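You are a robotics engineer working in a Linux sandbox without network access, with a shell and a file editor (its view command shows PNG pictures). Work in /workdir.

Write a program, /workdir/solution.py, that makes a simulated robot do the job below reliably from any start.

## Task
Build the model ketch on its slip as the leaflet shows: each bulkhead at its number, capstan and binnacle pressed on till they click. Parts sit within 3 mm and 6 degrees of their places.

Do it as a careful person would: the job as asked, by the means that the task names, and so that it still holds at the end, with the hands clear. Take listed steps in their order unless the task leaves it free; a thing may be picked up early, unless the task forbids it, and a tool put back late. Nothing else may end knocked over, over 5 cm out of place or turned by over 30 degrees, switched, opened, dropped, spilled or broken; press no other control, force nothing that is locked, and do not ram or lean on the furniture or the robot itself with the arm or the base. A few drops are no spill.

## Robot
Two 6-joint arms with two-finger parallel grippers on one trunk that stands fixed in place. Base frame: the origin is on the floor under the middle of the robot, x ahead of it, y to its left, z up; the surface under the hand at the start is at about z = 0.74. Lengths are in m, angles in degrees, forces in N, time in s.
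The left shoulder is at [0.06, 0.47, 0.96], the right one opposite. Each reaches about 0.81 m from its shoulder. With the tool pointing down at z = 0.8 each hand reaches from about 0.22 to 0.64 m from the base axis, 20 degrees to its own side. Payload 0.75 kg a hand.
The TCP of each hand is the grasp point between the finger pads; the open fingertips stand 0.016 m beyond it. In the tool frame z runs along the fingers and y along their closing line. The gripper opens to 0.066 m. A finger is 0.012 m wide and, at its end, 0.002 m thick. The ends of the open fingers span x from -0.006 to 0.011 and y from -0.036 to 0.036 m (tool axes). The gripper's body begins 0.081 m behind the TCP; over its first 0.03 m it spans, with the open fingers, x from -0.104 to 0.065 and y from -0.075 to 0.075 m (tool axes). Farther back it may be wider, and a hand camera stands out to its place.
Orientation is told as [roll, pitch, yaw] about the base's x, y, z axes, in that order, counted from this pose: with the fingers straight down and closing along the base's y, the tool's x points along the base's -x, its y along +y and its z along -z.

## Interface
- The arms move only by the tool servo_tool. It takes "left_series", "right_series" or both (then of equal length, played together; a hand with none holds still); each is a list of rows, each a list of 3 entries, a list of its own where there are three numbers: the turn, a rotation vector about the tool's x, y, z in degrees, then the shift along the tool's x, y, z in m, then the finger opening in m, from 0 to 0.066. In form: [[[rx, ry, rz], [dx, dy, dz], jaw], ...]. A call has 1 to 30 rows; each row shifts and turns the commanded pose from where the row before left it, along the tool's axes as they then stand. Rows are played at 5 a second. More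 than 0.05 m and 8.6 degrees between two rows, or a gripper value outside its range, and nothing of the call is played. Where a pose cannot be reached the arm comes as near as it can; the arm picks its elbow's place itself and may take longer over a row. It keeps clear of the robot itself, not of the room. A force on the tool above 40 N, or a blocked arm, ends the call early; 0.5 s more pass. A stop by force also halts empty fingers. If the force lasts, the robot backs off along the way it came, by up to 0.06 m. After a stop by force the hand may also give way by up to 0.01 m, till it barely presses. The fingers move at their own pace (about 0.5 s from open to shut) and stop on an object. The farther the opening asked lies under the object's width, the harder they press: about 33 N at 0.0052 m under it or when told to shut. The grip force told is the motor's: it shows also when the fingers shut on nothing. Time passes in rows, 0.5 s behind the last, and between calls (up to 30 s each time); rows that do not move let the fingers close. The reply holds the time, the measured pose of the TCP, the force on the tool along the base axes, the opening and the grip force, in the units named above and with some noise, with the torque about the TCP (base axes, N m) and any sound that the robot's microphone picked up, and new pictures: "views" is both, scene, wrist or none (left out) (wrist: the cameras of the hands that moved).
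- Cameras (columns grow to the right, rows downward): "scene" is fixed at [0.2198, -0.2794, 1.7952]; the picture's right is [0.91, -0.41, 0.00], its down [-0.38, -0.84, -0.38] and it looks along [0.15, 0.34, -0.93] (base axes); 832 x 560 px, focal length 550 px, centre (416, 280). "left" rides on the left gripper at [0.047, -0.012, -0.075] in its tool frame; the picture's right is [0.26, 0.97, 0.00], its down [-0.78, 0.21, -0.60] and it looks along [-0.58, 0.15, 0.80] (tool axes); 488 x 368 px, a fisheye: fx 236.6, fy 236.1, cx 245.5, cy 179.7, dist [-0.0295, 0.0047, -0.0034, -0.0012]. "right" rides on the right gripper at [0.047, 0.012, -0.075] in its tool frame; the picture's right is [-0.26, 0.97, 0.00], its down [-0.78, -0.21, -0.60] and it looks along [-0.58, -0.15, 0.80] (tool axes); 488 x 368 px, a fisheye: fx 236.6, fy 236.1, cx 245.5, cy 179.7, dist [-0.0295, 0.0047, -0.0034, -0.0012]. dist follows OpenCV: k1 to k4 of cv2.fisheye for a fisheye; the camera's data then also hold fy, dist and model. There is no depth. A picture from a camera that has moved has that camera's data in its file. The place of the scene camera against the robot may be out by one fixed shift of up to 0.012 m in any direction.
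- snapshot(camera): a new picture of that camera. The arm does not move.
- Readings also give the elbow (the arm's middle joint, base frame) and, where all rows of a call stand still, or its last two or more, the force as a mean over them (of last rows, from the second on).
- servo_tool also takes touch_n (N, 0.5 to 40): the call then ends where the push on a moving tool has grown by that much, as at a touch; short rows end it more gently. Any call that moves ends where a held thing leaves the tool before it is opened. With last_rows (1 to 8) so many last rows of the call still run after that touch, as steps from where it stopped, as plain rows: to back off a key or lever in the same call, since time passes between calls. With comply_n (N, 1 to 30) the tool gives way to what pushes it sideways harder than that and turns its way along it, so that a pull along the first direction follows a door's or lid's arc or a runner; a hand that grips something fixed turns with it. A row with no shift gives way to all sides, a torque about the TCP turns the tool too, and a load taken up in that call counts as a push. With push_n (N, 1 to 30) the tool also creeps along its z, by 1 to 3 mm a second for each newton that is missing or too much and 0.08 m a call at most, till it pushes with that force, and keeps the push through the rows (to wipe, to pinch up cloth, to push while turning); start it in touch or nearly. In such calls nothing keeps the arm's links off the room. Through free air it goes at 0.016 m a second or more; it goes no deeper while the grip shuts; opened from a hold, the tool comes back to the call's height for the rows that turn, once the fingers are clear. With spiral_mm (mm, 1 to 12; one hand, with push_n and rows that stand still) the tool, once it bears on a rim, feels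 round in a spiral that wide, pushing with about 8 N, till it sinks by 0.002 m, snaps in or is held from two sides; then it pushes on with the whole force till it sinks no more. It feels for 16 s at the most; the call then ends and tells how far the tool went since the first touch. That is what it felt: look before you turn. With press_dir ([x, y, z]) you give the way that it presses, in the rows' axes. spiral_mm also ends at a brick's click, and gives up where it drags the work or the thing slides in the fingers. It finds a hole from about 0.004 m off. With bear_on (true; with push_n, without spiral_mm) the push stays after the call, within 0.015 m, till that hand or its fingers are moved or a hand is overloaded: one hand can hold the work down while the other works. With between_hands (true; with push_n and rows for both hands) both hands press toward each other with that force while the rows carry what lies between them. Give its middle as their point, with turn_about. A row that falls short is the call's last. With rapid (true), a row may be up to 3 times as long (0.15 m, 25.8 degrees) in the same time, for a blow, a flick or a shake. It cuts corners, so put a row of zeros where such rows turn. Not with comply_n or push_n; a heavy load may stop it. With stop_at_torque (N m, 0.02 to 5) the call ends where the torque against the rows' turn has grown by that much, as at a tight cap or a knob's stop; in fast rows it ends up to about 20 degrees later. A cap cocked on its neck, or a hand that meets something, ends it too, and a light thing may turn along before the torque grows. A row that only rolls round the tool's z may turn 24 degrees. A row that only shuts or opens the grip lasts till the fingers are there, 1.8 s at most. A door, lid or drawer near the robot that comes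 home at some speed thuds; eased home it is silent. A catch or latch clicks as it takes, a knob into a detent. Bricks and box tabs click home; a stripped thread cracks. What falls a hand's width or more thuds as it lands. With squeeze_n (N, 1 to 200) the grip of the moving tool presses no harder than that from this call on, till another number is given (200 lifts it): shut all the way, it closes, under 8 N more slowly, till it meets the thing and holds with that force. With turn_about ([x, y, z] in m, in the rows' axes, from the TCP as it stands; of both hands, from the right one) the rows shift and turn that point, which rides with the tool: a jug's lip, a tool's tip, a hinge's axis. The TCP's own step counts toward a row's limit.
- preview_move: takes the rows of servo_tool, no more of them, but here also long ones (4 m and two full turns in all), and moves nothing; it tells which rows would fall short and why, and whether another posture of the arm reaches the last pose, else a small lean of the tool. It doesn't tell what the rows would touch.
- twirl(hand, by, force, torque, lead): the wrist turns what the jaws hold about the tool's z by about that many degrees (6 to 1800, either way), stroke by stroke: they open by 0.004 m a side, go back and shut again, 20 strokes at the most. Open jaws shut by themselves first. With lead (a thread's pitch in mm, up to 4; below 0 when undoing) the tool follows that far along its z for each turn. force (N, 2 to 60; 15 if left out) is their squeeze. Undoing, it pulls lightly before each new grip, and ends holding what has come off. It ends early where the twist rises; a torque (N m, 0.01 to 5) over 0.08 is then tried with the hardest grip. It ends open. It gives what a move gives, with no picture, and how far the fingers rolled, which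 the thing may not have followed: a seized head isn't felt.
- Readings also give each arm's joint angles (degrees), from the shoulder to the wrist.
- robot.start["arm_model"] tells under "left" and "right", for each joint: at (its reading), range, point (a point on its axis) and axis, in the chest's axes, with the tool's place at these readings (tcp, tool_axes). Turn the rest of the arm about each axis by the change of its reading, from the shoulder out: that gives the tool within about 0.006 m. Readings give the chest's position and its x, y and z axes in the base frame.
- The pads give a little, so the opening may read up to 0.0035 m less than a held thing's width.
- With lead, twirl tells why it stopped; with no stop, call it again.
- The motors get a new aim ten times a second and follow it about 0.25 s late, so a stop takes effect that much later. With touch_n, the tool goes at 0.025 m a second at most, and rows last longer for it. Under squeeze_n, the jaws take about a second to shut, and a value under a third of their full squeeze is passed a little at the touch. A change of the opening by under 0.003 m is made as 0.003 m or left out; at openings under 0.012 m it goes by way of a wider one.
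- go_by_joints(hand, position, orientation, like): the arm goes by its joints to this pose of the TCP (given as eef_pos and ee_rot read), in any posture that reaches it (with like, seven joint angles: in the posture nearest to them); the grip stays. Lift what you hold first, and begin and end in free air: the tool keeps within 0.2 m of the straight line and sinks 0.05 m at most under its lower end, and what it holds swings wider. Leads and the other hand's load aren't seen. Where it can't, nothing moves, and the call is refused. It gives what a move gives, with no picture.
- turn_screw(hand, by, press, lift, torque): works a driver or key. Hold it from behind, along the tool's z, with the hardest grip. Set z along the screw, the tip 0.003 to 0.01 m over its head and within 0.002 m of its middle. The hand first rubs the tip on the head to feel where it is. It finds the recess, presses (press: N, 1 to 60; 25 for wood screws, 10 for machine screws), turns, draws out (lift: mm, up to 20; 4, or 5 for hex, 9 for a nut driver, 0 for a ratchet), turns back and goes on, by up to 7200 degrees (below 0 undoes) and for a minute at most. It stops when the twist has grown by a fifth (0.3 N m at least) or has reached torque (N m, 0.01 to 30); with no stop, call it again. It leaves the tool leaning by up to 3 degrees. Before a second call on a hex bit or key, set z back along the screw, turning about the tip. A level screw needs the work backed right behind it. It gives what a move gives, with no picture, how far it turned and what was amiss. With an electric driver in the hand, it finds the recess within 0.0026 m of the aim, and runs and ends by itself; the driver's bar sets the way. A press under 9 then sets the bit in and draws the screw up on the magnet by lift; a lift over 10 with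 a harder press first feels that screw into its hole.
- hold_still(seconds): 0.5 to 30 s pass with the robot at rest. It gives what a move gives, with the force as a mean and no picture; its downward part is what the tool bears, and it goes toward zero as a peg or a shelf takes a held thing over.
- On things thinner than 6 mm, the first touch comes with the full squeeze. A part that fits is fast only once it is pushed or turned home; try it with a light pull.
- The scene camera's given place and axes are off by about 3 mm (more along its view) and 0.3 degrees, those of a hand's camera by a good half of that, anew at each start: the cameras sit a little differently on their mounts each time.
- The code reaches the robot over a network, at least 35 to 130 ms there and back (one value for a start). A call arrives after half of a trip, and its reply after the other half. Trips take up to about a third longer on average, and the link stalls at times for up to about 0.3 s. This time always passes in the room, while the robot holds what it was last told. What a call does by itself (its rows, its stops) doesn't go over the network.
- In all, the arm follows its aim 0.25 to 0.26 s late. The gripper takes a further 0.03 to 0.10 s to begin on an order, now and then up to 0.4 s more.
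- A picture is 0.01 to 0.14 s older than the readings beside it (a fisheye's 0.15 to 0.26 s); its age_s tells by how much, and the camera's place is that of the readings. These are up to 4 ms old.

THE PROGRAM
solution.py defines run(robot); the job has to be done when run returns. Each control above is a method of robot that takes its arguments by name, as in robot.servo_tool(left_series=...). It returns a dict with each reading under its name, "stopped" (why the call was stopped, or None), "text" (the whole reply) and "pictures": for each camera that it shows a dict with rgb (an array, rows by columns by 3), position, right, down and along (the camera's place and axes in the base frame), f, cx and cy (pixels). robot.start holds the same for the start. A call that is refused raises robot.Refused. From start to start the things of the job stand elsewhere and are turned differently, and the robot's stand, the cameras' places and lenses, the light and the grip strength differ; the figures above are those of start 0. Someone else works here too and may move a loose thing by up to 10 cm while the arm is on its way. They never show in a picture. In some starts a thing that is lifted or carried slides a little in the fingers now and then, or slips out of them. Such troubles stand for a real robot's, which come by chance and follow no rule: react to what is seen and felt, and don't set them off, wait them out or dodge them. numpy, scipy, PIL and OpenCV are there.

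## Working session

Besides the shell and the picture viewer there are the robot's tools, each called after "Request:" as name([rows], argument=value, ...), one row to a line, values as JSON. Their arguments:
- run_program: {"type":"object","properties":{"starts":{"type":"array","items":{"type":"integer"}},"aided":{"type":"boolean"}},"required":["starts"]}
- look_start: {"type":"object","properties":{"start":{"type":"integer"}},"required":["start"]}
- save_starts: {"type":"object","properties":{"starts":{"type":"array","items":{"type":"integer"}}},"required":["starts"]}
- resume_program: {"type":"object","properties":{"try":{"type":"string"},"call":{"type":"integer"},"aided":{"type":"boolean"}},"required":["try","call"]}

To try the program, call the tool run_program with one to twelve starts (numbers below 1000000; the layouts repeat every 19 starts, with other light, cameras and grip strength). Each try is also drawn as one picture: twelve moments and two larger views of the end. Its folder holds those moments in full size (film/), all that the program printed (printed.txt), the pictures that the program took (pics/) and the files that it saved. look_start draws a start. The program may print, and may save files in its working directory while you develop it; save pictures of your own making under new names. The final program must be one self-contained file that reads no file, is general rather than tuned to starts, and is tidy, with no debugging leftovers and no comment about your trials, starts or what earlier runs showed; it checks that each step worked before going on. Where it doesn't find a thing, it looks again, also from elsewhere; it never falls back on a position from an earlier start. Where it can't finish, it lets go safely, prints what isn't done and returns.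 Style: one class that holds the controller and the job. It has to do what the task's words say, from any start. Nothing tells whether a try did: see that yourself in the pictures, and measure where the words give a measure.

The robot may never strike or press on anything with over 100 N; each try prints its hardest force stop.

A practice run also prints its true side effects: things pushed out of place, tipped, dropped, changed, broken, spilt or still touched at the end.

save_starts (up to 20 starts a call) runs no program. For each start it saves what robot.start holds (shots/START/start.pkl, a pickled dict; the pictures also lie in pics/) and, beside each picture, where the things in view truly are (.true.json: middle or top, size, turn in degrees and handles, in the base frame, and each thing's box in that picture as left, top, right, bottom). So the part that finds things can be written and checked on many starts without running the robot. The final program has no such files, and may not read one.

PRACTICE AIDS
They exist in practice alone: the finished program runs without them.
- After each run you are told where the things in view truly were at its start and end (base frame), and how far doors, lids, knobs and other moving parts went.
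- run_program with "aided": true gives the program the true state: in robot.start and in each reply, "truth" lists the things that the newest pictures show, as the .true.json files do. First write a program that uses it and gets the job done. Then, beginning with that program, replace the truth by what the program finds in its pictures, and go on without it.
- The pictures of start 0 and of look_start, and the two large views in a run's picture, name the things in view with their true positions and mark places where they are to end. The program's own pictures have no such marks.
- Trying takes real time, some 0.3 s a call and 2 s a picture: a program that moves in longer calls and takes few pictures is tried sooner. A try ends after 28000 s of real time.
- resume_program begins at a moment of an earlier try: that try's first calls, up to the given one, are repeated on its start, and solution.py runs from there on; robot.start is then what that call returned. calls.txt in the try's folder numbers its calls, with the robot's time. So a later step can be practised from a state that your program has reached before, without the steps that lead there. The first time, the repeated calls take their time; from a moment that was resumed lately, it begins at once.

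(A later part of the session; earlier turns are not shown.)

```bash
cd /workdir && grep -c "heard: snap" runs/052_start*/log.txt && tail -qn1 runs/052_start*/printed.txt
```

```text
runs/052_start389/log.txt:2
runs/052_start390/log.txt:2
runs/052_start391/log.txt:2
runs/052_start392/log.txt:2
runs/052_start393/log.txt:2
runs/052_start394/log.txt:2
runs/052_start395/log.txt:2
runs/052_start396/log.txt:2
```

```bash
cd /workdir && cat src/job.py
```

```text
    # ------------------------------------------------------------ taking and releasing

    def take(self, arm, thing, turned, k, skew=np.eye(4)):
        """Grip a thing that stands still. One that is gripped askew is only good for putting down in a better place."""
        thing.local = thing.local @ thing.turns[turned]
        grip, width = thing.grasps.poses[0, k], thing.grasps.widths[k]
        thing.picks += 1
        thing.grasps.costs[k] += 0.3
        goal, obstacles = self.place(thing) @ grip @ skew, self.obstacles()
        wide = clearance(hand_bodies(shifted(goal, Z * 0.05), WIDEST), obstacles, 0.01) >= 0.01
        self.travel(arm, shifted(goal, Z * 0.05), WIDEST if wide else self.opening(goal, width, obstacles)[0])
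        self.confirm(arm, thing)
        goal, askew = self.place(thing) @ grip @ skew, skew[1, 1] < 0.98
        arm.jaw, _ = self.opening(goal, width, self.obstacles())
        self.glide(arm, shifted(goal, Z * 0.04), shifted(goal, Z * 0.016), pace=0.008)
        if not self.lower(arm, arm, goal, 0, 7 * MM, 4 * MM, 0.7) and self.height(arm, goal) > 2.5 * MM:
            thing.lost = self.root(thing).lost = True
            raise RuntimeError(f'the fingers landed on something by the {thing.name}')
        self.ease(arm)
        self.centre(arm, arm, goal, -2 * MM, 1.5 * MM, 3)
        self.grip(arm, thing, grip, width, 0.012 * askew)
        thing.snags = SNAGS * askew

    def grip(self, arm, thing, grip, width, doubt=0):
        """Shut the fingers on a thing; at first only to a little under its width, so that a miss does not shoot it away."""
        thing.touched, thing.grip = True, grip
        for opening in width - doubt - 7.5 * MM, 0.0:
            self.set_jaw(arm, opening if opening > 0.012 else 0.0)
            if not -4.5 * MM - doubt < arm.width - width < 2.5 * MM + doubt:
                thing.lost = self.root(thing).lost = not self.holder(thing)
                self.set_jaw(arm, arm.width + 8 * MM if arm.width > 2 * MM else 0.0)
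                raise RuntimeError(f'the fingers missed the {thing.name}')

    def confirm(self, arm, thing):
        """Look whether a thing is still where it was."""
        root, view = self.root(thing), self.snap(arm.camera)
        board_gone = root.host is not None and self.observe(view, self.board)['board'] is False
        for shift, angle in ((1.5 * MM, 0.7 * DEG), (8 * MM, 5 * DEG)):
            self.loosen(root, (shift, shift, 0), (0, 0, angle))
            self.loosen(thing, 0.15 * shift, 0.15 * angle)
            if self.shows(view, thing) is not False:
                return
        (thing if root is thing or self.shows(view, root) else root).lost = True
        self.board.lost |= board_gone
        raise RuntimeError(f'the {thing.name} is not where it was')

    def pinch(self, arm, part):
        """Hang a part on the hand that grips it. The fingers square it up and centre it; along them it lies as it may."""
        slide = inverse(self.place(arm) @ PADS) @ self.place(part) @ part.grip @ PADS
        slide = pose(slide[:3, 3] * (1, 0, 1), turn(Y * difference(slide, np.eye(4))[4]))
        self.put(part, arm, PADS @ slide @ inverse(part.grip @ PADS), *IN_HAND)
        arm.held = part

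    def lift(self, arm, part):
        self.pinch(arm, part)
        here, part.pressed, part.clicked = self.place(arm), 0, False
        self.glide(arm, *[shifted(here, Z * height) for height in (0.004, 0.01, 0.018, 0.028, 0.07)], pace=0.014)

    def let_go(self, arm, parent):
        self.ease(arm)
        part, arm.held = arm.held, None
        self.hang(part, parent, 2 * MM, 3 * DEG)
        self.withdraw(arm)

    def withdraw(self, arm, rises=(0.5, 0, 1)):
        """Open the fingers and draw them back the freest way."""
        here, obstacles = self.place(arm), self.obstacles() + self.bodies(self.other(arm))
        if arm.jaw == 0 and arm.width > 2 * MM:
            self.set_jaw(arm, self.opening(here, arm.width + 2 * MM, obstacles)[0])
        ways = [unit(Z * share - here[:3, 2] * (1 - share)) for share in rises]
        way = max(ways, key=lambda way: sum(clearance(hand_bodies(shifted(here, way * s), arm.width), obstacles, 0.012)
                                            for s in (0.008, 0.016, 0.03, 0.05)))
        self.glide(arm, *[shifted(here, way * s) for s in (0.006, 0.016, 0.05)], pace=0.014)

    def put_down(self, arm, part, goal):
        self.travel(arm, shifted(self.tool_for(arm, part, goal), Z * 0.04))
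        self.glide(arm, shifted(self.tool_for(arm, part, goal), Z * 0.012))
        self.lower(arm, part, goal, -8 * MM, 6 * MM)
        self.let_go(arm, None)
        part.lost = True

    def hand_over(self, giver, part, hold, turned, k):
        """Hold a part out and take it with the other hand."""
        taker, grip, width = self.other(giver), part.grasps.poses[turned, k], part.grasps.widths[k]
        part.grasps.costs[k] += 0.3
        self.travel(giver, self.tool_for(giver, part, hold))
        self.travel(taker, self.place(part) @ grip @ pose(-Z * 0.11), WIDEST)
        self.see_held(giver, part, [self.snap(giver.camera), self.snap(taker.camera)])
        if np.linalg.norm(difference(self.place(part), hold) * (1, 1, 1, 0.1, 0.1, 0.1)) > 0.025:
            raise RuntimeError(f'the {part.name} has shifted in the hand')
        self.glide(taker, self.place(part) @ grip @ pose(-Z * 0.06))
        self.measure(self.snap(taker.camera), part)
        taker.jaw = min(width + 0.014, WIDEST)
        self.reach_in(taker, self.place(part) @ grip, 6)
        self.grip(taker, part, grip, width)
        self.pinch(taker, part)
        self.loosen(part, MM, 2 * DEG, PADS[:3, 3])
        giver.held = None
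        self.withdraw(giver, (0,))

    def drag(self, base, goal):
        """Take a base near its middle and slide it over the bench."""
        plan = self.plan_drag(base, goal)
        if plan is None:
            raise LookupError(f'no way to slide the {base.name}')
        self.take(plan[0], base, *plan[1:])
        self.slide(plan[0], base, goal)

    def tow(self, arm, grip, path):
        """Take the slip by an end and slide it over the bench."""
        self.travel(arm, self.place(self.slip) @ grip @ pose(-Z * 0.06), WIDEST)
        self.confirm(arm, self.slip)
        arm.jaw = 0.022
        self.reach_in(arm, self.place(self.slip) @ grip, 4)
        self.grip(arm, self.slip, grip, 6 * MM)
        self.slide(arm, self.slip, *path)

    def slide(self, arm, base, *path):
        grip = inverse(self.place(base)) @ self.place(arm)
        try:
            self.glide(arm, *[T @ grip for T in path], pace=0.008)
        finally:
            moved = self.place(arm) @ inverse(grip)
            self.put(base, None, flat_pose(*moved[:2, 3], TABLE, yaw_of(moved)), (6 * MM, 6 * MM, 0.4 * MM),
                     (0.1 * DEG, 0.1 * DEG, 4 * DEG), self.place(arm)[:3, 3])
        self.withdraw(arm)
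        self.set_jaw(arm, WIDEST)
        self.confirm(arm, base)

    # ------------------------------------------------------------ fitting a part

    def watch(self, arm, part, tool):
        """Have the other hand's camera look at a held part and at its seat, from another side than the last time."""
        point = self.seat(part)[:3, 3] + Z * (part.entry + 0.015)
        helper, things = self.other(arm), [self.things[part.host], part]
        avoid = hand_bodies(shifted(tool, Z * part.entry / 2), WIDEST)
        for sights, ranges in ((part.sights, (0.13, 0.18, 0.25)), ((), (0.13, 0.18, 0.25, 0.32, 0.4))):
            q = self.viewpoint(helper, point, things, sights, ranges, avoid, tool[:3, 1])
            if q is not None:
                self.travel(helper, q, WIDEST)
                part.sights = [self.sight(helper.camera, point)]
                return

    def see_hull(self, *cameras):
        """Take pictures and measure the hull in them; the slip may have been pushed."""
        views, hull = [self.snap(camera) for camera in cameras], [self.slip] + [self.deck] * (self.deck.parent is self.slip)
        for shift, angle in ((MM, 0.5 * DEG), (8 * MM, 4 * DEG)):
            self.loosen(self.slip, (shift, shift, 0), (0, 0, angle))
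            if any([any(self.observe(view, *hull).values()) for view in views]):
                return views
        self.slip.lost = True
        raise RuntimeError('the slip is not where it was')

    def see_held(self, arm, part, views):
        """Measure a held part, which may have slid or swung in the fingers."""
        self.loosen(part, (1.2 * MM, 0.2 * MM, 1.2 * MM), (0.3 * DEG, 2 * DEG, 0.3 * DEG), PADS[:3, 3])
        fits, others = [self.measure(view, part) for view in views], self.shapes(part)
        tracked = any(fit.good for fit in fits) and all(fit.share > 0.7 * part.least or fit.count < 20 for fit in fits)
        tool = self.place(arm)
        kept = fit_shape(views, part.shape, self.place(part), play_of(MM, DEG), others, (3, 2), spacing=2.5)
        slid = any_slide(views, part, tool, part.local, others)
        if tracked and slid.merit < kept.merit + 0.12:
            return
        shows = slid.share > 0.9 * part.least
        self.put(part, arm, inverse(tool) @ slid.pose if shows else part.local, *IN_HAND)
        if not shows or not any([self.measure(view, part).good for view in views]):
            raise RuntimeError(f'the {part.name} does not show in the hand')

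    def fit(self, arm, part, turned):
        """Put a held part into its seat and release it."""
        tool = self.tool_for(arm, part, self.seat(part) @ turned)
        self.travel(arm, shifted(tool, Z * (part.entry + 0.036)))
        self.watch(arm, part, tool)
        for attempt in range(5):
            self.see_held(arm, part, self.see_hull(self.other(arm).camera, arm.camera))
            goal = shifted(self.seat(part) @ turned, aim_off(part.tries))
            error = difference(self.place(part), goal)
            if np.linalg.norm(error[:2]) < (0.9 + 0.4 * attempt) * MM and np.linalg.norm(error[3:]) < 1.5 * DEG and error[2] < part.entry + 7 * MM:
                if self.feel_in(arm, part, goal):
                    break
                part.tries += 1
                self.glide(arm, shifted(self.place(arm), Z * (part.entry + 0.012 - self.height(part, goal))))
            elif self.plan_fit(arm, part, turned[None]) is None:
                return
            elif attempt < 4:
                self.close_in(arm, part, goal, part.entry + 3.5 * MM)
        else:
            raise RuntimeError(f'the {part.name} did not go in')
        self.lower(arm, part, goal, 6 * MM, 10 * MM, 8 * MM, 0)
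        self.push_home(arm, part)

    def feel_in(self, arm, part, goal):
        """Lower a part until its seat has caught it; where it lands on a rim, rub it round lightly."""
        self.lower(arm, part, goal, part.entry + 1.5 * MM, 5.5 * MM)
        self.centre(arm, part, goal, part.entry, 0.6 * MM, 5)
        self.lower(arm, part, goal, part.caught + 0.012, 5.5 * MM, 5 * MM)
        for radius in (2.5 * MM, 4 * MM, None):
            sunk = self.lower(arm, part, goal, part.caught, 5.5 * MM, 2.5 * MM)
            over = np.linalg.norm(difference(self.place(part), goal)[:2]) < 3.3 * MM
            if sunk or not (over and radius):
                return sunk and over
            self.play(arm, [shifted(arm.aim, (x, y, 0)) for x, y in circle(0, 0, radius, 8)] + [arm.aim])

    def bear_down(self, arm, part, force):
        """Push straight down on a part, harder and harder up to about that force or until it clicks; then stop pushing.
        Tells whether the hand was borne all along."""
        aim, tool = arm.aim, self.place(arm)
        for _ in range(force // 3):
            if part.clicked or self.reply[arm.name + '_wrist_force'][2] > 34 or self.height(arm, tool) < -6 * MM:
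                break
            self.press(arm, tool, 3)
        sunk = self.height(arm, tool)
        self.play(arm, [shifted(aim, Z * sunk)], rest=0, stride=8 * MM)
        return sunk > -6 * MM

    def push_home(self, arm, part):
        """Push a held part lightly into its seat and release it."""
        with suppress(RuntimeError):
            self.lower(arm, part, self.seat(part), -6 * MM, 6 * MM, 4 * MM, 0)
            self.bear_down(arm, part, 3)
        self.let_go(arm, self.things[part.host])
        self.check_seat(part, self.other(arm).camera, arm.camera)

    def press_on(self, part):
        """Press a part that stands in its seat with the tips of the shut fingers, which cannot slide along it as a grip does."""
        arm, tip = self.plan_press(part)
        self.travel(arm, shifted(self.place(part) @ tip, Z * 0.05), WIDEST)
        self.confirm(arm, part)
        arm.jaw, goal = 0.0, self.place(part) @ tip
        self.glide(arm, shifted(goal, Z * 0.04), shifted(goal, Z * 0.016), pace=0.008)
        self.lower(arm, arm, goal, 3 * MM, 7 * MM, 4 * MM, 0.7)
        if not self.lower(arm, arm, goal, -0.008 - part.caught, 7 * MM, 4 * MM, 0):
            part.pressed += int(self.bear_down(arm, part, 45 if part.clicks else 12))
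        self.ease(arm)
        self.withdraw(arm)
        self.set_jaw(arm, WIDEST)
        self.check_seat(part, arm.camera)

    def check_seat(self, part, *cameras):
        """Measure a released part; it may have sunk home or stayed as it was."""
        host, released, views = self.things[part.host], part.local, self.see_hull(*cameras)
        rise = max(released[2, 3] - part.seat[2, 3], 0) / 2
        home = shifted(part.seat @ self.nearest_turn(part), Z * rise)
        for local, shift, angle in ((home, (0.6 * MM, 0.6 * MM, rise + 1.5 * MM), DEG), (released, 5 * MM, 8 * DEG)):
            self.put(part, host, local, shift, angle)
            if any([self.measure(view, part).good for view in views]):
                return
        part.lost = True

    def nearest_turn(self, part):
        axes = (inverse(self.seat(part)) @ self.place(part))[:3, :3]
        return max(part.turns, key=lambda turned: np.sum(turned[:3, :3] * axes))

    def misfit(self, part):
        """The step from a part's seat to the part."""
        return difference(self.place(part), self.seat(part) @ self.nearest_turn(part)) * (1, 1, 1, 1, 1, len(part.turns) <= 2)

    def caught(self, part):
        step = self.misfit(part)
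        return np.linalg.norm(step[:2]) < 2.5 * MM and step[2] < part.caught and np.linalg.norm(step[3:]) < 6 * DEG

    def seated(self, part):
        if part.lost or self.holder(part):
            return False
        step = self.misfit(part)
        home = part.clicked or not part.clicks or part.pressed > 1
        return home and np.linalg.norm(step[:3] * (1, 1, 0.85)) < 2.2 * MM and np.linalg.norm(step[3:]) < 4 * DEG

    def holder(self, part):
        return next((arm for arm in self.arms.values() if arm.held is part), None)

    # ------------------------------------------------------------ the job

    def make_room(self, part):
        """Draw the rack or the slip within reach for a part and for those that follow it; tells whether one was moved."""
        ahead = self.parts[next(k for k, other in enumerate(self.parts) if other is part):]
        base, stand = self.rack, None
        if part.parent is base and not np.isfinite(self.best_turns(self.pick_options(part))).any():
            stand = self.plan_stand(base, [self.pick_needs(other) for other in ahead if other.parent is base])
        if stand is None and self.deck.parent is not self.slip:
            group = [other for other in ahead if (other.store == 'rack') == (part.store == 'rack') and not other.lost]
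            base, stand = self.slip, self.plan_stand(self.slip, [self.seat_needs(other) for other in group])
        if stand is not None:
            self.drag(base, stand)
        return stand is not None

    def size_up(self, part):
        """Measure a part that is hard to take, and what lies around it, anew."""
        for other in self.neighbours(part):
            if other.lost:
                with suppress(LookupError):
                    self.find(other)
        self.loosen(self.board, (2 * MM, 2 * MM, 0), (0, 0, 0.7 * DEG))
        self.loosen(part, 1.5 * MM, 3 * DEG)
        if not self.verify(part):
            raise RuntimeError(f'the {part.name} is not where it was')

    def seize(self, part):
        """Pick a part up, if possible in a way that lets it be fitted; or first pick up what is in the way."""
        if len(part.turns) > 2 and abs(self.place(part)[2, 2]) < 0.95:
            axes = self.place(part)
            part.local = part.local @ flat_pose(0, 0, 0, np.arctan2(axes[2, 1], axes[2, 0]))
        plan, cost = self.plan_carry(part)
        for _ in range(3):
            if self.caught(part) or (cost < 3 and part.name not in ('bulkhead 1', 'deck')) or not self.make_room(part):
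                break
            plan, cost = self.plan_carry(part)
        if cost > 6 and not self.caught(part):
            self.size_up(part)
            pick, pick_cost = self.plan_pick(part)
            plan = pick if pick_cost + 3 < cost else plan
            if min(cost, pick_cost) > 6:
                part, plan = self.plan_clearing(part) or (part, plan)
        if plan is None:
            part.lost = True
            raise LookupError(f'no way to take the {part.name}')
        self.take(plan[0], part, *plan[1:])
        self.lift(plan[0], part)

    def set_aside(self, arm):
        """Put down what a hand holds."""
        part = arm.held
        goal, _ = self.plan_relay(arm, part, inverse(part.local), arm.width, self.onward_costs(part))
        if goal is None:
            raise LookupError(f'no place to put down the {part.name}')
        self.put_down(arm, part, goal)

    def advance(self, part):
        """Do the next thing that brings a part to its seat."""
        lost, arm = [thing for thing in (self.slip, self.rack, self.board, part) if thing.lost], self.holder(part)
        busy = [hand for hand in self.arms.values() if hand.held and hand is not arm]
        if lost:
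            self.find(lost[0])
        elif busy:
            self.set_aside(busy[0])
        elif self.caught(part) and arm:
            self.push_home(arm, part)
        elif self.caught(part) and part.pressed <= part.clicks:
            self.press_on(part)
        elif arm is None:
            self.seize(part)
        elif part.snags >= SNAGS:
            self.set_aside(arm)
        elif (turned := self.plan_fit(arm, part, part.turns)) is not None:
            self.fit(arm, part, turned)
        elif detour := self.plan_detour(arm, part, inverse(part.local), arm.width):
            detour[0](*detour[1:])
        else:
            self.set_aside(arm)

    def recover(self):
        """After a step that failed: note what was dropped, and bring empty hands clear."""
        for arm in self.arms.values():
            if arm.held and arm.width < 2 * MM:
                self.put(arm.held, None, pose((*self.middle(arm.held)[:2], TABLE)), 0.05, 30 * DEG)
                arm.held.lost, arm.held = True, None
            arm.synced = False
            self.ease(arm)
            if not arm.held and clearance(self.bodies(arm), self.obstacles() + self.bodies(self.other(arm)), 0.015) < 0.015:
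                self.withdraw(arm)

    def persist(self, thing, done, step, patience=30):
        """Repeat a step with a thing until it is done, whatever goes wrong on the way; tells whether it is."""
        while patience > 0 and (self.troubled or not done(thing)):
            try:
                if self.troubled:
                    self.recover()
                else:
                    patience -= 1
                    step(thing)
                self.troubled = False
            except self.troubles as trouble:
                print(f'{thing.name}: {trouble}')
                patience -= 12 if isinstance(trouble, LookupError) else 1
                thing.snags, self.troubled = thing.snags + 1, True
        return done(thing)

    def mount(self, part):
        self.task = part
        return self.persist(part, self.seated, self.advance)

    def review(self, parts):
        """Look whether mounted parts are still in their seats."""
        view = None
        for part in (part for part in parts if not self.riders(part)):
            self.loosen(part, 0.7 * MM, 0.7 * DEG)
            with suppress(*self.troubles):
                if not (view and self.shows(view, part)):
                    view = None
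                    view = self.look(self.middle(part), [part], ranges=(0.2, 0.26))
                    if not self.shows(view, part):
                        view = None
                        self.verify(part)

    def assemble(self, parts):
        """Mount parts in their order, until a review finds them all in their seats; tells whether they are."""
        for _ in range(3):
            if not all(self.mount(part) for part in parts):
                return False
            self.review(parts)
            if all(map(self.seated, parts)):
                return True
        return False

    def at_home(self, base):
        return not base.lost and astray(self.place(base), base.home) < 0.03

    def bring_home(self, base):
        """Do the next thing that brings a base back to where it stood; a slip with its deck on can only be towed."""
        if base.lost:
            self.find(base)
        elif self.deck.parent is not base:
            step = difference(base.home, self.place(base))
            goals = (nudged(self.place(base), step * share) for share in (1, 0.9, 0.8, 0.6, 0.4))
            self.drag(base, next((goal for goal in goals if self.plan_drag(base, goal)), base.home))
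        elif plan := self.plan_tow(base.home):
            self.tow(*plan)
        else:
            raise LookupError('no way to tow it back')

    def build(self):
        """Do the job, put the bases back and clear the hands; tells what is not done."""
        arms, bases = self.arms.values(), [self.rack, self.slip]
        if not self.persist(self.bench, lambda _: all(arm.calibrated for arm in arms), lambda _: self.survey(), 14):
            return ['nothing is built']
        if self.assemble(self.parts[:7]):
            self.persist(self.rack, self.at_home, self.bring_home, 13)
            self.assemble(self.parts[7:])
        for arm in arms:
            if arm.held:
                self.persist(arm.held, lambda part: not self.holder(part), lambda part: self.set_aside(self.holder(part)), 4)
        for base in bases + [self.rack]:
            self.persist(base, self.at_home, self.bring_home, 13)
        for arm in arms:
            self.persist(self.bench, lambda _: self.resting(arm), lambda _: self.rest(arm), 4)
        return ([f'the {part.name} is not in its place' for part in self.parts if not self.seated(part)]
                + [f'the {part.name} was not heard to click' for part in self.parts if part.clicks and not part.clicked]
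                + [f'the {base.name} is not back where it stood' for base in bases if not self.at_home(base)])
```

```bash
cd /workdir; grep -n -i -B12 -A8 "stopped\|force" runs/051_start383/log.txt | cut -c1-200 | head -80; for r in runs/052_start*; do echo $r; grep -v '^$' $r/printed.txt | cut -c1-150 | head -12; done
```

```text
50-[426] plan_carry deck -> [[right 0 9] 3.28] 0.0s
51-[426] plan_stand slip list -> (0.296 0.047 0.740 y-88 t0) 0.4s
52-[426] drag slip (0.296 0.047 0.740 y-88 t0)
53-[443] plan_carry deck -> [[right 0 41] 1.61] 0.2s
54-[443] plan_stand slip list -> None 0.2s
55-[490] feel True 4 [ 0.2  0.1 10.2] q3 59
56-[501] MOUNTED deck [ 0.4 -0.1 -0.1] [-0.1 -0.2  0.2] sim 786 cpu 106 rss 407
57-[501] == checkpoint capstan
58-[501] plan_carry capstan -> [[right 8 6] 0.40] 0.3s
59-[534] feel True 6 [-1.1  2.5  6.1] q3 87
60-[543] press_on capstan
61-[543] plan_press capstan -> [right (0.002 0.000 0.043 y180 t0)] 0.1s
62:[561] REPLY servo_tool stopped in row 1 (right hand): the force on the tool passed its limit at 41 N (the readings are from after the stop); the commanded pose is now the measured one ['heard: snap
63:[561] TROUBLE RuntimeError('the right arm stopped short: stopped in row 1 (right hand): the force on the tool passed its limit at 41 N (the readings are from after the stop); the commanded pose is 
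64-[564] press_on capstan
65-[564] plan_press capstan -> [right (0.002 0.000 0.043 y180 t0)] 0.1s
66-[582] MOUNTED capstan [ 0.1 -0.   1.4] [-0.1  0.1  0. ] sim 888 cpu 114 rss 407
67-[582] == checkpoint binnacle
68-[582] plan_carry binnacle -> [None inf] 0.8s
69-[582] verify binnacle
70-[587] plan_pick binnacle -> [[right 0 83 (0.000 0.000 0.000 y0 t0)] 0.64] 4.2s
71-[598] plan_relay right binnacle (0.012 -0.001 0.016 y90 t90) 0.03 arr -> [(0.457 -0.256 0.757 y90 t90) 3.93] 2.8s
runs/052_start389
deck: the deck did not go in
runs/052_start390
runs/052_start391
runs/052_start392
short mast: the short mast is not where it was
runs/052_start393
runs/052_start394
runs/052_start395
runs/052_start396
deck: the right arm stopped short: stopped in row 10 (right hand): the held thing left the tool; the commanded pose is now the measured one
binnacle: the binnacle is not where it was
binnacle: the binnacle is not where it was
```

```bash
cd /workdir && cat src/geo.py src/fit.py
```

```text
"""Builds the model ketch on its slip.

Things are found by their colours and measured by fitting the edges of their shapes to the pictures. The same fits
calibrate the arms. Each part is gripped, measured in the fingers against its seat, felt in, pushed home and measured
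again. The next step is always chosen from what was last seen and felt, so a part that is moved, slides or falls is
sought and taken anew. The slip and the rack are drawn within reach where needed, and are put back at the end.

The functions hold the geometry, the picture measurements and the models of the arms and of the kit;
the class KetchBuilder holds the controller and the job.
"""

from contextlib import suppress
from functools import lru_cache, partial
from itertools import product
from types import SimpleNamespace as Record

import cv2
import numpy as np
from scipy.optimize import linear_sum_assignment
from scipy.spatial import ConvexHull
from scipy.spatial.transform import Rotation

MM = 1e-3
DEG = np.pi / 180
X, Y, Z = np.eye(3)


# ---------------------------------------------------------------- poses

def unit(v):
    v = np.asarray(v, float)
    return v / np.maximum(np.linalg.norm(v, axis=-1, keepdims=True), 1e-12)


def turn(vector):
    """Rotation matrix of a rotation vector."""
    return cv2.Rodrigues(np.asarray(vector, float).reshape(3, 1))[0]


def turn_of(matrix):
    """Rotation vector of a rotation matrix or pose."""
    return Rotation.from_matrix(matrix[:3, :3]).as_rotvec()


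def pose(place=(0, 0, 0), axes=None):
    out = np.eye(4)
    out[:3, 3] = place
    if axes is not None:
        out[:3, :3] = axes
    return out


def flat_pose(x, y, z, yaw):
    return pose((x, y, z), turn(Z * yaw))


def inverse(T):
    return pose(-T[:3, :3].T @ T[:3, 3], T[:3, :3].T)


def apply(T, points):
    return np.asarray(points) @ T[:3, :3].T + T[:3, 3]


def shifted(T, shift):
    return pose(T[:3, 3] + shift, T[:3, :3])


def nudged(T, step):
    """The pose shifted by step[:3] and turned about its own origin by step[3:], in the outer axes."""
    return pose(T[:3, 3] + step[:3], turn(step[3:]) @ T[:3, :3])


def difference(A, B):
    """The step that nudges pose B to pose A."""
    return np.r_[A[:3, 3] - B[:3, 3], turn_of(A[:3, :3] @ B[:3, :3].T)]


def yaw_of(T):
    return np.arctan2(T[1, 0], T[0, 0])


def cheapest(costs, further):
    """The index of the lowest cost and that cost, given further costs that are only worked out where they matter."""
    found, best = None, np.inf
    for flat in np.argsort(costs, axis=None):
        index = np.unravel_index(flat, costs.shape)
        if costs[index] >= best:
            break
        total = costs[index] + further(*index)
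        if total < best:
            found, best = index, total
    return found, best


# ---------------------------------------------------------------- shapes
# A shape is a list of edges (two ends, the normals of the two faces, sharp or not) to be matched with pictures,
# and a list of convex blocks that hide what lies behind them. Sizes are given in mm.

def block(points):
    points = np.asarray(points, float) * MM
    planes = ConvexHull(points).equations
    planes = planes[np.unique(planes.round(5), axis=0, return_index=True)[1]]
    centre = (points.min(0) + points.max(0)) / 2
    return Record(corners=points, normals=planes[:, :3], offsets=planes[:, 3], centre=centre,
                  radius=np.linalg.norm(points - centre, axis=1).max())


def piece(a, b, n1, n2, sharp, blocks=()):
    count = len(a)
    wide = [np.broadcast_to(np.asarray(v, float), (count, 3)) for v in (a, b, n1, n2)]
    return Record(a=wide[0] * MM, b=wide[1] * MM, n1=wide[2], n2=wide[3],
                  sharp=np.broadcast_to(sharp, count), blocks=list(blocks))


def join(*pieces):
    arrays = {key: np.concatenate([getattr(p, key) for p in pieces]) for key in ('a', 'b', 'n1', 'n2', 'sharp')}
    return Record(**arrays, blocks=[b for p in pieces for b in p.blocks])


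def prism(outline, low, high, axes=(X, Y, Z), parts=None):
    """An outline in the plane of the first two axes, drawn out along the third; parts are convex outlines that fill it."""
    outline = np.asarray(outline, float)
    ahead = np.roll(outline, -1, 0) - outline
    sense = np.sign(np.sum(outline[:, 0] * ahead[:, 1] - outline[:, 1] * ahead[:, 0]))
    u, v, w = axes
    side = unit(sense * (np.outer(ahead[:, 1], u) - np.outer(ahead[:, 0], v)))
    ring = np.outer(outline[:, 0], u) + np.outer(outline[:, 1], v)
    foot, top, before = ring + low * w, ring + high * w, np.roll(side, 1, 0)
    blocks = [block([x * u + y * v + z * w for x, y in part for z in (low, high)]) for part in parts or [outline]]
    return join(piece(foot, np.roll(foot, -1, 0), side, -w, True, blocks),
                piece(top, np.roll(top, -1, 0), side, w, True),
                piece(foot, top, side, before, np.sum(side * before, 1) < 0.5))


def rectangle(x0, x1, y0, y1):
    return [(x0, y0), (x1, y0), (x1, y1), (x0, y1)]


def box(x0, x1, y0, y1, z0, z1):
    return prism(rectangle(x0, x1, y0, y1), z0, z1)


def circle(x, y, radius, count=16):
    angle = np.arange(count) * 2 * np.pi / count
    return np.c_[x + radius * np.cos(angle), y + radius * np.sin(angle)]


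def mark(outline, level, axes=(X, Y, Z)):
    """An outline on a face whose normal is the third axis."""
    outline = np.asarray(outline, float)
    ring = np.outer(outline[:, 0], axes[0]) + np.outer(outline[:, 1], axes[1]) + level * axes[2]
    return piece(ring, np.roll(ring, -1, 0), axes[2], axes[2], True)


def loft(rings, convex=False):
    """A closed body through rings of equally many points, each running counter-clockwise, from the bottom up."""
    rings = np.asarray(rings, float)
    ahead = np.roll(rings, -1, 1)
    faces = unit(np.cross(ahead[1:] - rings[:-1], rings[1:] - ahead[:-1]))
    cap = np.broadcast_to(Z, (1,) + faces.shape[1:])
    below, above, before = np.r_[-cap, faces], np.r_[faces, cap], np.roll(faces, 1, 1)
    bands = [rings] if convex else [rings[i:i + 2] for i in range(len(rings) - 1)]
    blocks = [block(band.reshape(-1, 3)) for band in bands if np.ptp(band[..., 2]) > 0.01]
    rows = [v.reshape(-1, 3) for v in (rings, ahead, below, above, rings[:-1], rings[1:], faces, before)]
    return join(piece(*rows[:4], np.sum(rows[2] * rows[3], 1) < 0.5, blocks),
                piece(*rows[4:], np.sum(rows[6] * rows[7], 1) < 0.5))


def lathe(profile, x=0.0, y=0.0, count=24, convex=False):
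    """A turned body from (radius, height) pairs."""
    return loft([np.c_[circle(x, y, r, count), np.full(count, z)] for r, z in profile], convex)


def screen(points):
    """A convex block that only hides things."""
    none = np.zeros((0, 3))
    return piece(none, none, none, none, False, [block(points)])


def hidden(shape, eye, points, slack=0.7 * MM):
    """Which points the shape hides from the eye, all in the shape's frame."""
    rays = points - eye
    length = np.linalg.norm(rays, axis=1)
    rays = rays / length[:, None]
    out = np.zeros(len(points), bool)
    for b in shape.blocks:
        to_centre = b.centre - eye
        along = rays @ to_centre
        near = np.flatnonzero(~out & (to_centre @ to_centre - along ** 2 < b.radius ** 2) & (along - b.radius < length))
        if len(near):
            slope = rays[near] @ b.normals.T
            with np.errstate(divide='ignore', invalid='ignore'):
                reach = -(b.normals @ eye + b.offsets + 0.08 * MM) / slope
            enter = np.where(slope < 0, reach, 0).max(1)
            leave = np.where(slope >= 0, reach, np.inf).min(1)
            out[near] = (enter < leave) & (enter < length[near] - slack)
    return out


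def solid(blocks, step=4 * MM):
    """Convex blocks made ready for measuring gaps: their planes, and points along their edges."""
    points = [b.corners for b in blocks]
    for b in blocks:
        hull = ConvexHull(b.corners)
        normals = hull.equations[:, :3]
        face, k = np.nonzero(np.sum(normals[:, None] * normals[hull.neighbors], 2) < 0.9999)
        for p, q in zip(b.corners[hull.simplices[face, k - 1]], b.corners[hull.simplices[face, k - 2]]):
            points.append(np.linspace(p, q, min(int(np.linalg.norm(q - p) / step), 100) + 2))
    points = np.concatenate(points)
    low, high = points.min(0), points.max(0)
    points = points[np.unique(np.round(points / min(0.6 * step, 3 * MM)), axis=0, return_index=True)[1]]
    planes = [np.r_[np.c_[b.normals, b.offsets], sides[(sides[:, :3] @ b.normals.T).max(1) < 0.95]] for b in blocks
              for sides in [np.r_[np.c_[np.eye(3), -b.corners.max(0)], np.c_[-np.eye(3), b.corners.min(0)]]]]
    return Record(points=points, low=low, high=high, centre=(low + high) / 2, radius=np.linalg.norm(high - low) / 2,
                  normals=np.concatenate(planes)[:, :3], offsets=np.concatenate(planes)[:, 3],
                  starts=np.cumsum([0] + [len(some) for some in planes[:-1]]))


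def clearance(bodies, obstacles, enough, least=-np.inf):
    """The smallest gap between two lists of (solid, pose), up to enough; it gives up at a gap under least."""
    gap = enough
    centres = np.reshape([apply(B, b.centre) for b, B in obstacles], (-1, 3))
    radii = np.array([b.radius for b, _ in obstacles])
    for a, A in bodies:
        for k in np.flatnonzero(np.linalg.norm(centres - apply(A, a.centre), axis=1) < radii + a.radius + gap):
            b, B = obstacles[k]
            for body, other, T in ((b, a, inverse(B) @ A), (a, b, inverse(A) @ B)):
                points, reach = apply(T, other.points), max(gap, 0)
                points = points[((points > body.low - reach) & (points < body.high + reach)).all(1)]
                if not len(points):
                    continue
                heights = body.normals @ points.T + body.offsets[:, None]
                gap = min(gap, np.maximum.reduceat(heights, body.starts).min())
                if gap < least:
                    return gap
    return gap


def keeps_clear(body, path, obstacles, margin):
    """Whether a solid on a path comes no nearer to any obstacle than the margin, or than it is at the first pose."""
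    gaps = np.array([[clearance([(body, T)], [obstacle], margin) for obstacle in obstacles] for T in path])
    return (gaps > gaps[0] - 1.5 * MM).all()


# ---------------------------------------------------------------- pictures

def make_view(picture):
    """A picture with its camera, ready for measuring."""
    axes = Rotation.from_matrix(np.column_stack([picture[k] for k in ('right', 'down', 'along')])).as_matrix()
    rgb = np.ascontiguousarray(picture['rgb'])
    fisheye = picture.get('model') == 'fisheye'
    return Record(rgb=rgb, smooth=cv2.GaussianBlur(rgb.astype(np.float32), (0, 0), 0.6), fisheye=fisheye,
                  focal=np.array([picture['f'], picture.get('fy', picture['f'])], float),
                  centre=np.array([picture['cx'], picture['cy']], float) - 0.5,
                  dist=np.asarray(picture['dist'], float) if fisheye else None,
                  told=pose(picture['position'], axes), pose=pose(picture['position'], axes), screens=[], maps={})


def bend(view, angle):
    k, a2 = view.dist, angle * angle
    return angle * (1 + a2 * (k[0] + a2 * (k[1] + a2 * (k[2] + a2 * k[3]))))


def project(view, points):
    points = (points - view.pose[:3, 3]) @ view.pose[:3, :3]
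    if not view.fisheye:
        return points[..., :2] / np.maximum(points[..., 2:], 1e-3) * view.focal + view.centre
    radius = np.maximum(np.linalg.norm(points[..., :2], axis=-1, keepdims=True), 1e-9)
    angle = np.minimum(np.arctan2(radius, points[..., 2:]), 1.4)
    return points[..., :2] / radius * bend(view, angle) * view.focal + view.centre


def pixel_rays(view, pixels):
    """The lines of sight of pixels."""
    flat = (pixels - view.centre) / view.focal
    radius = np.maximum(np.linalg.norm(flat, axis=-1, keepdims=True), 1e-9)
    angle = np.arctan(radius)
    for _ in range(6 * view.fisheye):
        angle = np.minimum(angle * radius / bend(view, angle), 1.4)
    return np.concatenate([flat / radius * np.sin(angle), np.cos(angle)], -1) @ view.pose[:3, :3].T


def in_picture(view, pixels, margin=4):
    height, width = view.rgb.shape[:2]
    inside = (pixels >= margin).all(-1) & (pixels[..., 0] < width - margin) & (pixels[..., 1] < height - margin)
    if view.fisheye:
        inside &= np.linalg.norm(pixels - view.centre, axis=-1) < 0.485 * width - margin
    return inside


def sample(image, pixels):
    """The image's values at pixels, of any array shape."""
    flat = np.asarray(pixels, np.float32).reshape(-1, 2)
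    count = len(flat)
    grid = np.pad(flat, ((0, 1024 - count % 1024), (0, 0))).reshape(-1, 1024, 2)
    values = cv2.remap(image, grid, None, cv2.INTER_LINEAR, borderMode=cv2.BORDER_REPLICATE)
    return values.reshape((-1,) + image.shape[2:])[:count].reshape(np.shape(pixels)[:-1] + image.shape[2:])


def in_sight(view, points, others=()):
    """Which points neither the hands nor the others hide."""
    free = np.ones(len(points), bool)
    for other, place in list(others) + view.screens:
        back = inverse(place)
        free[free] = ~hidden(other, apply(back, view.pose[:3, 3]), apply(back, points[free]))
    return free


def edge_points(view, shape, T, others=(), spacing=4.0, apart=2.2):
    """Points on the edges of a shape that the camera sees past the others, which are given as (shape, pose)."""
    eye = apply(inverse(T), view.pose[:3, 3])
    sight = unit(eye - (shape.a + shape.b) / 2)
    f1, f2 = np.sum(shape.n1 * sight, 1), np.sum(shape.n2 * sight, 1)
    edges = np.flatnonzero(np.where(shape.sharp, np.maximum(f1, f2) > 0.03, f1 * f2 < 0))
    a, b = shape.a[edges], shape.b[edges]
    ra, rb = unit(a - eye), unit(b - eye)
    size = np.arccos(np.clip(np.sum(ra * rb, 1), -1, 1)) * view.focal[0] / spacing
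    count = np.diff(np.r_[0, np.round(np.cumsum(size))]).astype(int)
    which = np.repeat(np.arange(len(edges)), count)
    share = (np.arange(len(which)) - np.repeat(np.cumsum(count) - count, count) + 0.5) / count[which]
    da, db = np.linalg.norm(a - eye, axis=1)[which], np.linalg.norm(b - eye, axis=1)[which]
    share = share * da / (share * da + (1 - share) * db)
    points = a[which] + share[:, None] * (b - a)[which]
    ahead = unit(b - a)[which]
    seen = apply(T, points)
    pixels = project(view, seen)
    keep = np.flatnonzero(in_picture(view, pixels))
    keep = keep[~hidden(shape, eye, points[keep])]
    tangent = unit(project(view, apply(T, points[keep] + 0.1 * MM * ahead[keep])) - pixels[keep])
    normal = np.c_[-tangent[:, 1], tangent[:, 0]]
    free = in_sight(view, seen[keep], others)
    keep, tangent, normal = keep[free], tangent[free], normal[free]
    gap = pixels[keep][None] - pixels[keep][:, None]
    across, along = np.abs(np.einsum('ijk,ik->ij', gap, normal)), np.abs(np.einsum('ijk,ik->ij', gap, tangent))
    crowded = ((across < apart) & (across > 0.3 + 0.25 * along) & (along < 0.6 * spacing)).any(1)
    keep, normal = keep[~crowded], normal[~crowded]
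    return Record(points=points[keep], pixels=pixels[keep], normal=normal)


def edge_profiles(view, pixels, normal, reach):
    """How fast the colour changes across an edge, in steps of half a pixel to either side of it."""
    offsets = np.arange(-reach - 1, reach + 1.01, 0.5)
    tangent = np.c_[normal[:, 1], -normal[:, 0]]
    line = pixels[:, None] + offsets[None, :, None] * normal[:, None]
    colour = sum(sample(view.smooth, line + side * tangent[:, None]) for side in (-1.0, 0.0, 1.0)) / 3
    return offsets[1:-1], np.linalg.norm(colour[:, 2:] - colour[:, :-2], axis=-1)


def find_edges(view, pixels, normal, reach):
    """The offset to the likeliest edge along each normal, and a weight for it (0 where there is none)."""
    offsets, slope = edge_profiles(view, pixels, normal, reach)
    mid, left, right = slope[:, 1:-1], slope[:, :-2], slope[:, 2:]
    offsets = offsets[1:-1]
    peak = (mid >= left) & (mid > right) & (mid > 4)
    merit = peak * mid / (mid + 15) * np.exp(-0.5 * (offsets / (0.6 * reach)) ** 2)
    rows, best = np.arange(len(pixels)), merit.argmax(1)
    m, l, r = mid[rows, best], left[rows, best], right[rows, best]
    offset = offsets[best] + 0.25 * (l - r) / np.minimum(l + r - 2 * m, -1e-6)
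    found = peak[rows, best]
    return np.where(found, offset, 0), found * m * m / (m * m + 150)


# ---------------------------------------------------------------- fitting shapes to pictures

def edge_rows(view, T, points, normal):
    """How far edge points move along their normals (pixels) as the pose is nudged."""
    seen = apply(T, points)
    moves = project(view, seen[:, None] + 1e-5 * np.eye(3)) - project(view, seen)[:, None]
    gradient = np.sum(moves * normal[:, None], 2) / 1e-5
    return np.c_[gradient, np.cross(seen - T[:3, 3], gradient)]


def fit_shape(views, shape, T, spread, others=(), reaches=(5, 3, 2), prior=None, spacing=4.0):
    """Pull a shape's pose onto the pictures' edges; share tells how many of its edge points found one.

    spread (6 x k) holds the steps by which the prior pose may be off, as columns of one standard deviation."""
    prior = T if prior is None else prior
    amount = np.linalg.lstsq(spread, difference(T, prior), rcond=None)[0]
    T = nudged(prior, spread @ amount)
    for reach in reaches:
        found = [edge_points(view, shape, T, others, spacing, min(2.2, 0.55 * spacing)) for view in views]
        if sum(len(edges.points) for edges in found) < 8:
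            return Record(pose=T, share=0.0, count=0, merit=0.0, cov=spread @ spread.T)
        for view, edges in zip(views, found):
            offset, edges.strength = find_edges(view, edges.pixels, edges.normal, reach)
            edges.goal = edges.pixels + offset[:, None] * edges.normal
        strength = np.concatenate([edges.strength for edges in found])
        for scale in np.array([0.5, 0.3, 0.2, 0.2]) * reach:
            miss = np.concatenate([np.sum((edges.goal - project(view, apply(T, edges.points))) * edges.normal, 1)
                                   for view, edges in zip(views, found)])
            rows = np.concatenate([edge_rows(view, T, edges.points, edges.normal) for view, edges in zip(views, found)]) @ spread
            weight = strength / (1 + (miss / scale) ** 2) ** 2 * spacing / 4
            information = rows.T @ (rows * weight[:, None]) + np.eye(len(amount))
            amount = amount + np.linalg.solve(information, rows.T @ (weight * miss) - amount)
            T = nudged(prior, spread @ amount)
    agree = (strength > 0.2) * np.exp(-0.5 * (miss / 0.7) ** 2)
    return Record(pose=T, share=agree.mean(), count=len(miss), merit=agree.sum() / (len(miss) + 10),
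                  cov=spread @ np.linalg.inv(information) @ spread.T)


def edge_maps(view, width):
    """For eight directions, how strong an edge lies near each pixel."""
    if width in view.maps:
        return view.maps[width]
    gx, gy = (cv2.Sobel(view.smooth, cv2.CV_32F, *d) / 8 for d in ((1, 0), (0, 1)))
    xx, xy, yy = (gx * gx).sum(2), (gx * gy).sum(2), (gy * gy).sum(2)
    size = np.sqrt(xx + yy)
    twice = np.arctan2(2 * xy, xx - yy)
    maps = []
    for k in range(8):
        strong = (size / (size + 12) * np.maximum(np.cos(twice - k * np.pi / 4), 0) ** 2).astype(np.float32)
        maps.append(cv2.GaussianBlur(strong, (0, 0), width) - cv2.GaussianBlur(strong, (0, 0), 4 * width))
    return view.maps.setdefault(width, np.array(maps))


def edge_scores(view, maps, seen, normal):
    """Mean edge strength for each candidate; seen is candidates x points x 3."""
    pixels = project(view, seen)
    column, row = np.moveaxis(np.round(pixels).astype(int), -1, 0)
    direction = np.round(np.arctan2(normal[:, 1], normal[:, 0]) * 8 / np.pi).astype(int) % 8
    values = maps[direction, np.clip(row, 0, maps.shape[1] - 1), np.clip(column, 0, maps.shape[2] - 1)]
    return (values * in_picture(view, pixels)).mean(1)


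def seek_shape(view, shape, T, spread, others=(), tries=4, spacing=4.0, draws=3000):
    """Fit a shape whose pose may be off by many pixels."""
    edges = edge_points(view, shape, T, others, spacing)
    starts = [T]
    if len(edges.points) >= 8:
        pick = np.linspace(0, len(edges.points) - 1, min(len(edges.points), 160)).astype(int)
        arms, normal = edges.points[pick] @ T[:3, :3].T, edges.normal[pick]
        rows = edge_rows(view, T, edges.points[pick], normal) @ spread
        metric = rows.T @ rows / len(rows)
        random = np.random.default_rng(0)
        amounts = random.normal(size=(draws, spread.shape[1])) * 1.3
        for width in (3.0, 2.0, 1.3):
            steps = amounts @ spread.T
            seen = np.einsum('kij,nj->kni', Rotation.from_rotvec(steps[:, 3:]).as_matrix(), arms)
            score = edge_scores(view, edge_maps(view, width), seen + T[:3, 3] + steps[:, None, :3], normal)
            ranked = amounts[np.argsort(-score * np.exp(-0.02 * np.sum(amounts ** 2, 1)))]
            best = []
            while len(ranked) and len(best) < (tries if width < 1.5 else 12):
                best.append(ranked[0])
                gap = ranked - ranked[0]
                ranked = ranked[np.sum(gap @ metric * gap, 1) > 2 * width ** 2]
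            near = np.linalg.cholesky(np.linalg.inv(metric / (0.45 * width) ** 2 + 2 * np.eye(len(metric))))
            amounts = np.repeat(best, draws // 24, 0)
            amounts = np.r_[best, amounts + random.normal(size=amounts.shape) @ near.T]
        starts += [nudged(T, spread @ amount) for amount in best]
    fits = [fit_shape([view], shape, start, spread, others, (4, 2.5), T, 1.5 * spacing) for start in starts]
    finalists = {0, int(np.argmax([fit.merit for fit in fits]))}
    return max((fit_shape([view], shape, fits[k].pose, spread, others, (3, 2, 2), T, spacing) for k in finalists),
               key=lambda fit: fit.merit)


def swing(T, pivot, shift, angle):
    """The spread of a pose that may shift and may turn about a pivot; the columns are steps for nudged()."""
    arm = T[:3, 3] - pivot
    columns = [np.r_[s * axis, 0, 0, 0] for s, axis in zip(np.broadcast_to(shift, 3), (X, Y, Z)) if s]
    columns += [np.r_[np.cross(axis, arm), axis] * a for a, axis in zip(np.broadcast_to(angle, 3), (X, Y, Z)) if a]
    return np.array(columns).T


def match_shape(view, shape, T, spread, others=()):
    """Fit a shape, with as wide a search as the spread of its pose calls for."""
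    arms = (shape.a[::max(1, len(shape.a) // 40)]) @ T[:3, :3].T
    pixels = project(view, arms + T[:3, 3])
    inside = in_picture(view, pixels, -30)
    if not inside.any():
        return Record(pose=T, share=0.0, count=0, merit=0.0, cov=spread @ spread.T)
    moved = [project(view, arms + T[:3, 3] + step[:3] + np.cross(step[3:], arms)) - pixels for step in spread.T]
    doubt = np.sqrt(np.square(moved).sum((0, 2)))[inside].mean()
    spacing = np.clip(np.ptp(pixels[inside], axis=0).max() / 30, 2.0, 4.0)
    if doubt > 1.6:
        return seek_shape(view, shape, T, spread, others, spacing=spacing, draws=3000 if doubt > 5 else 720)
    return fit_shape([view], shape, T, spread, others, (4, 2.5, 2), spacing=spacing)
```

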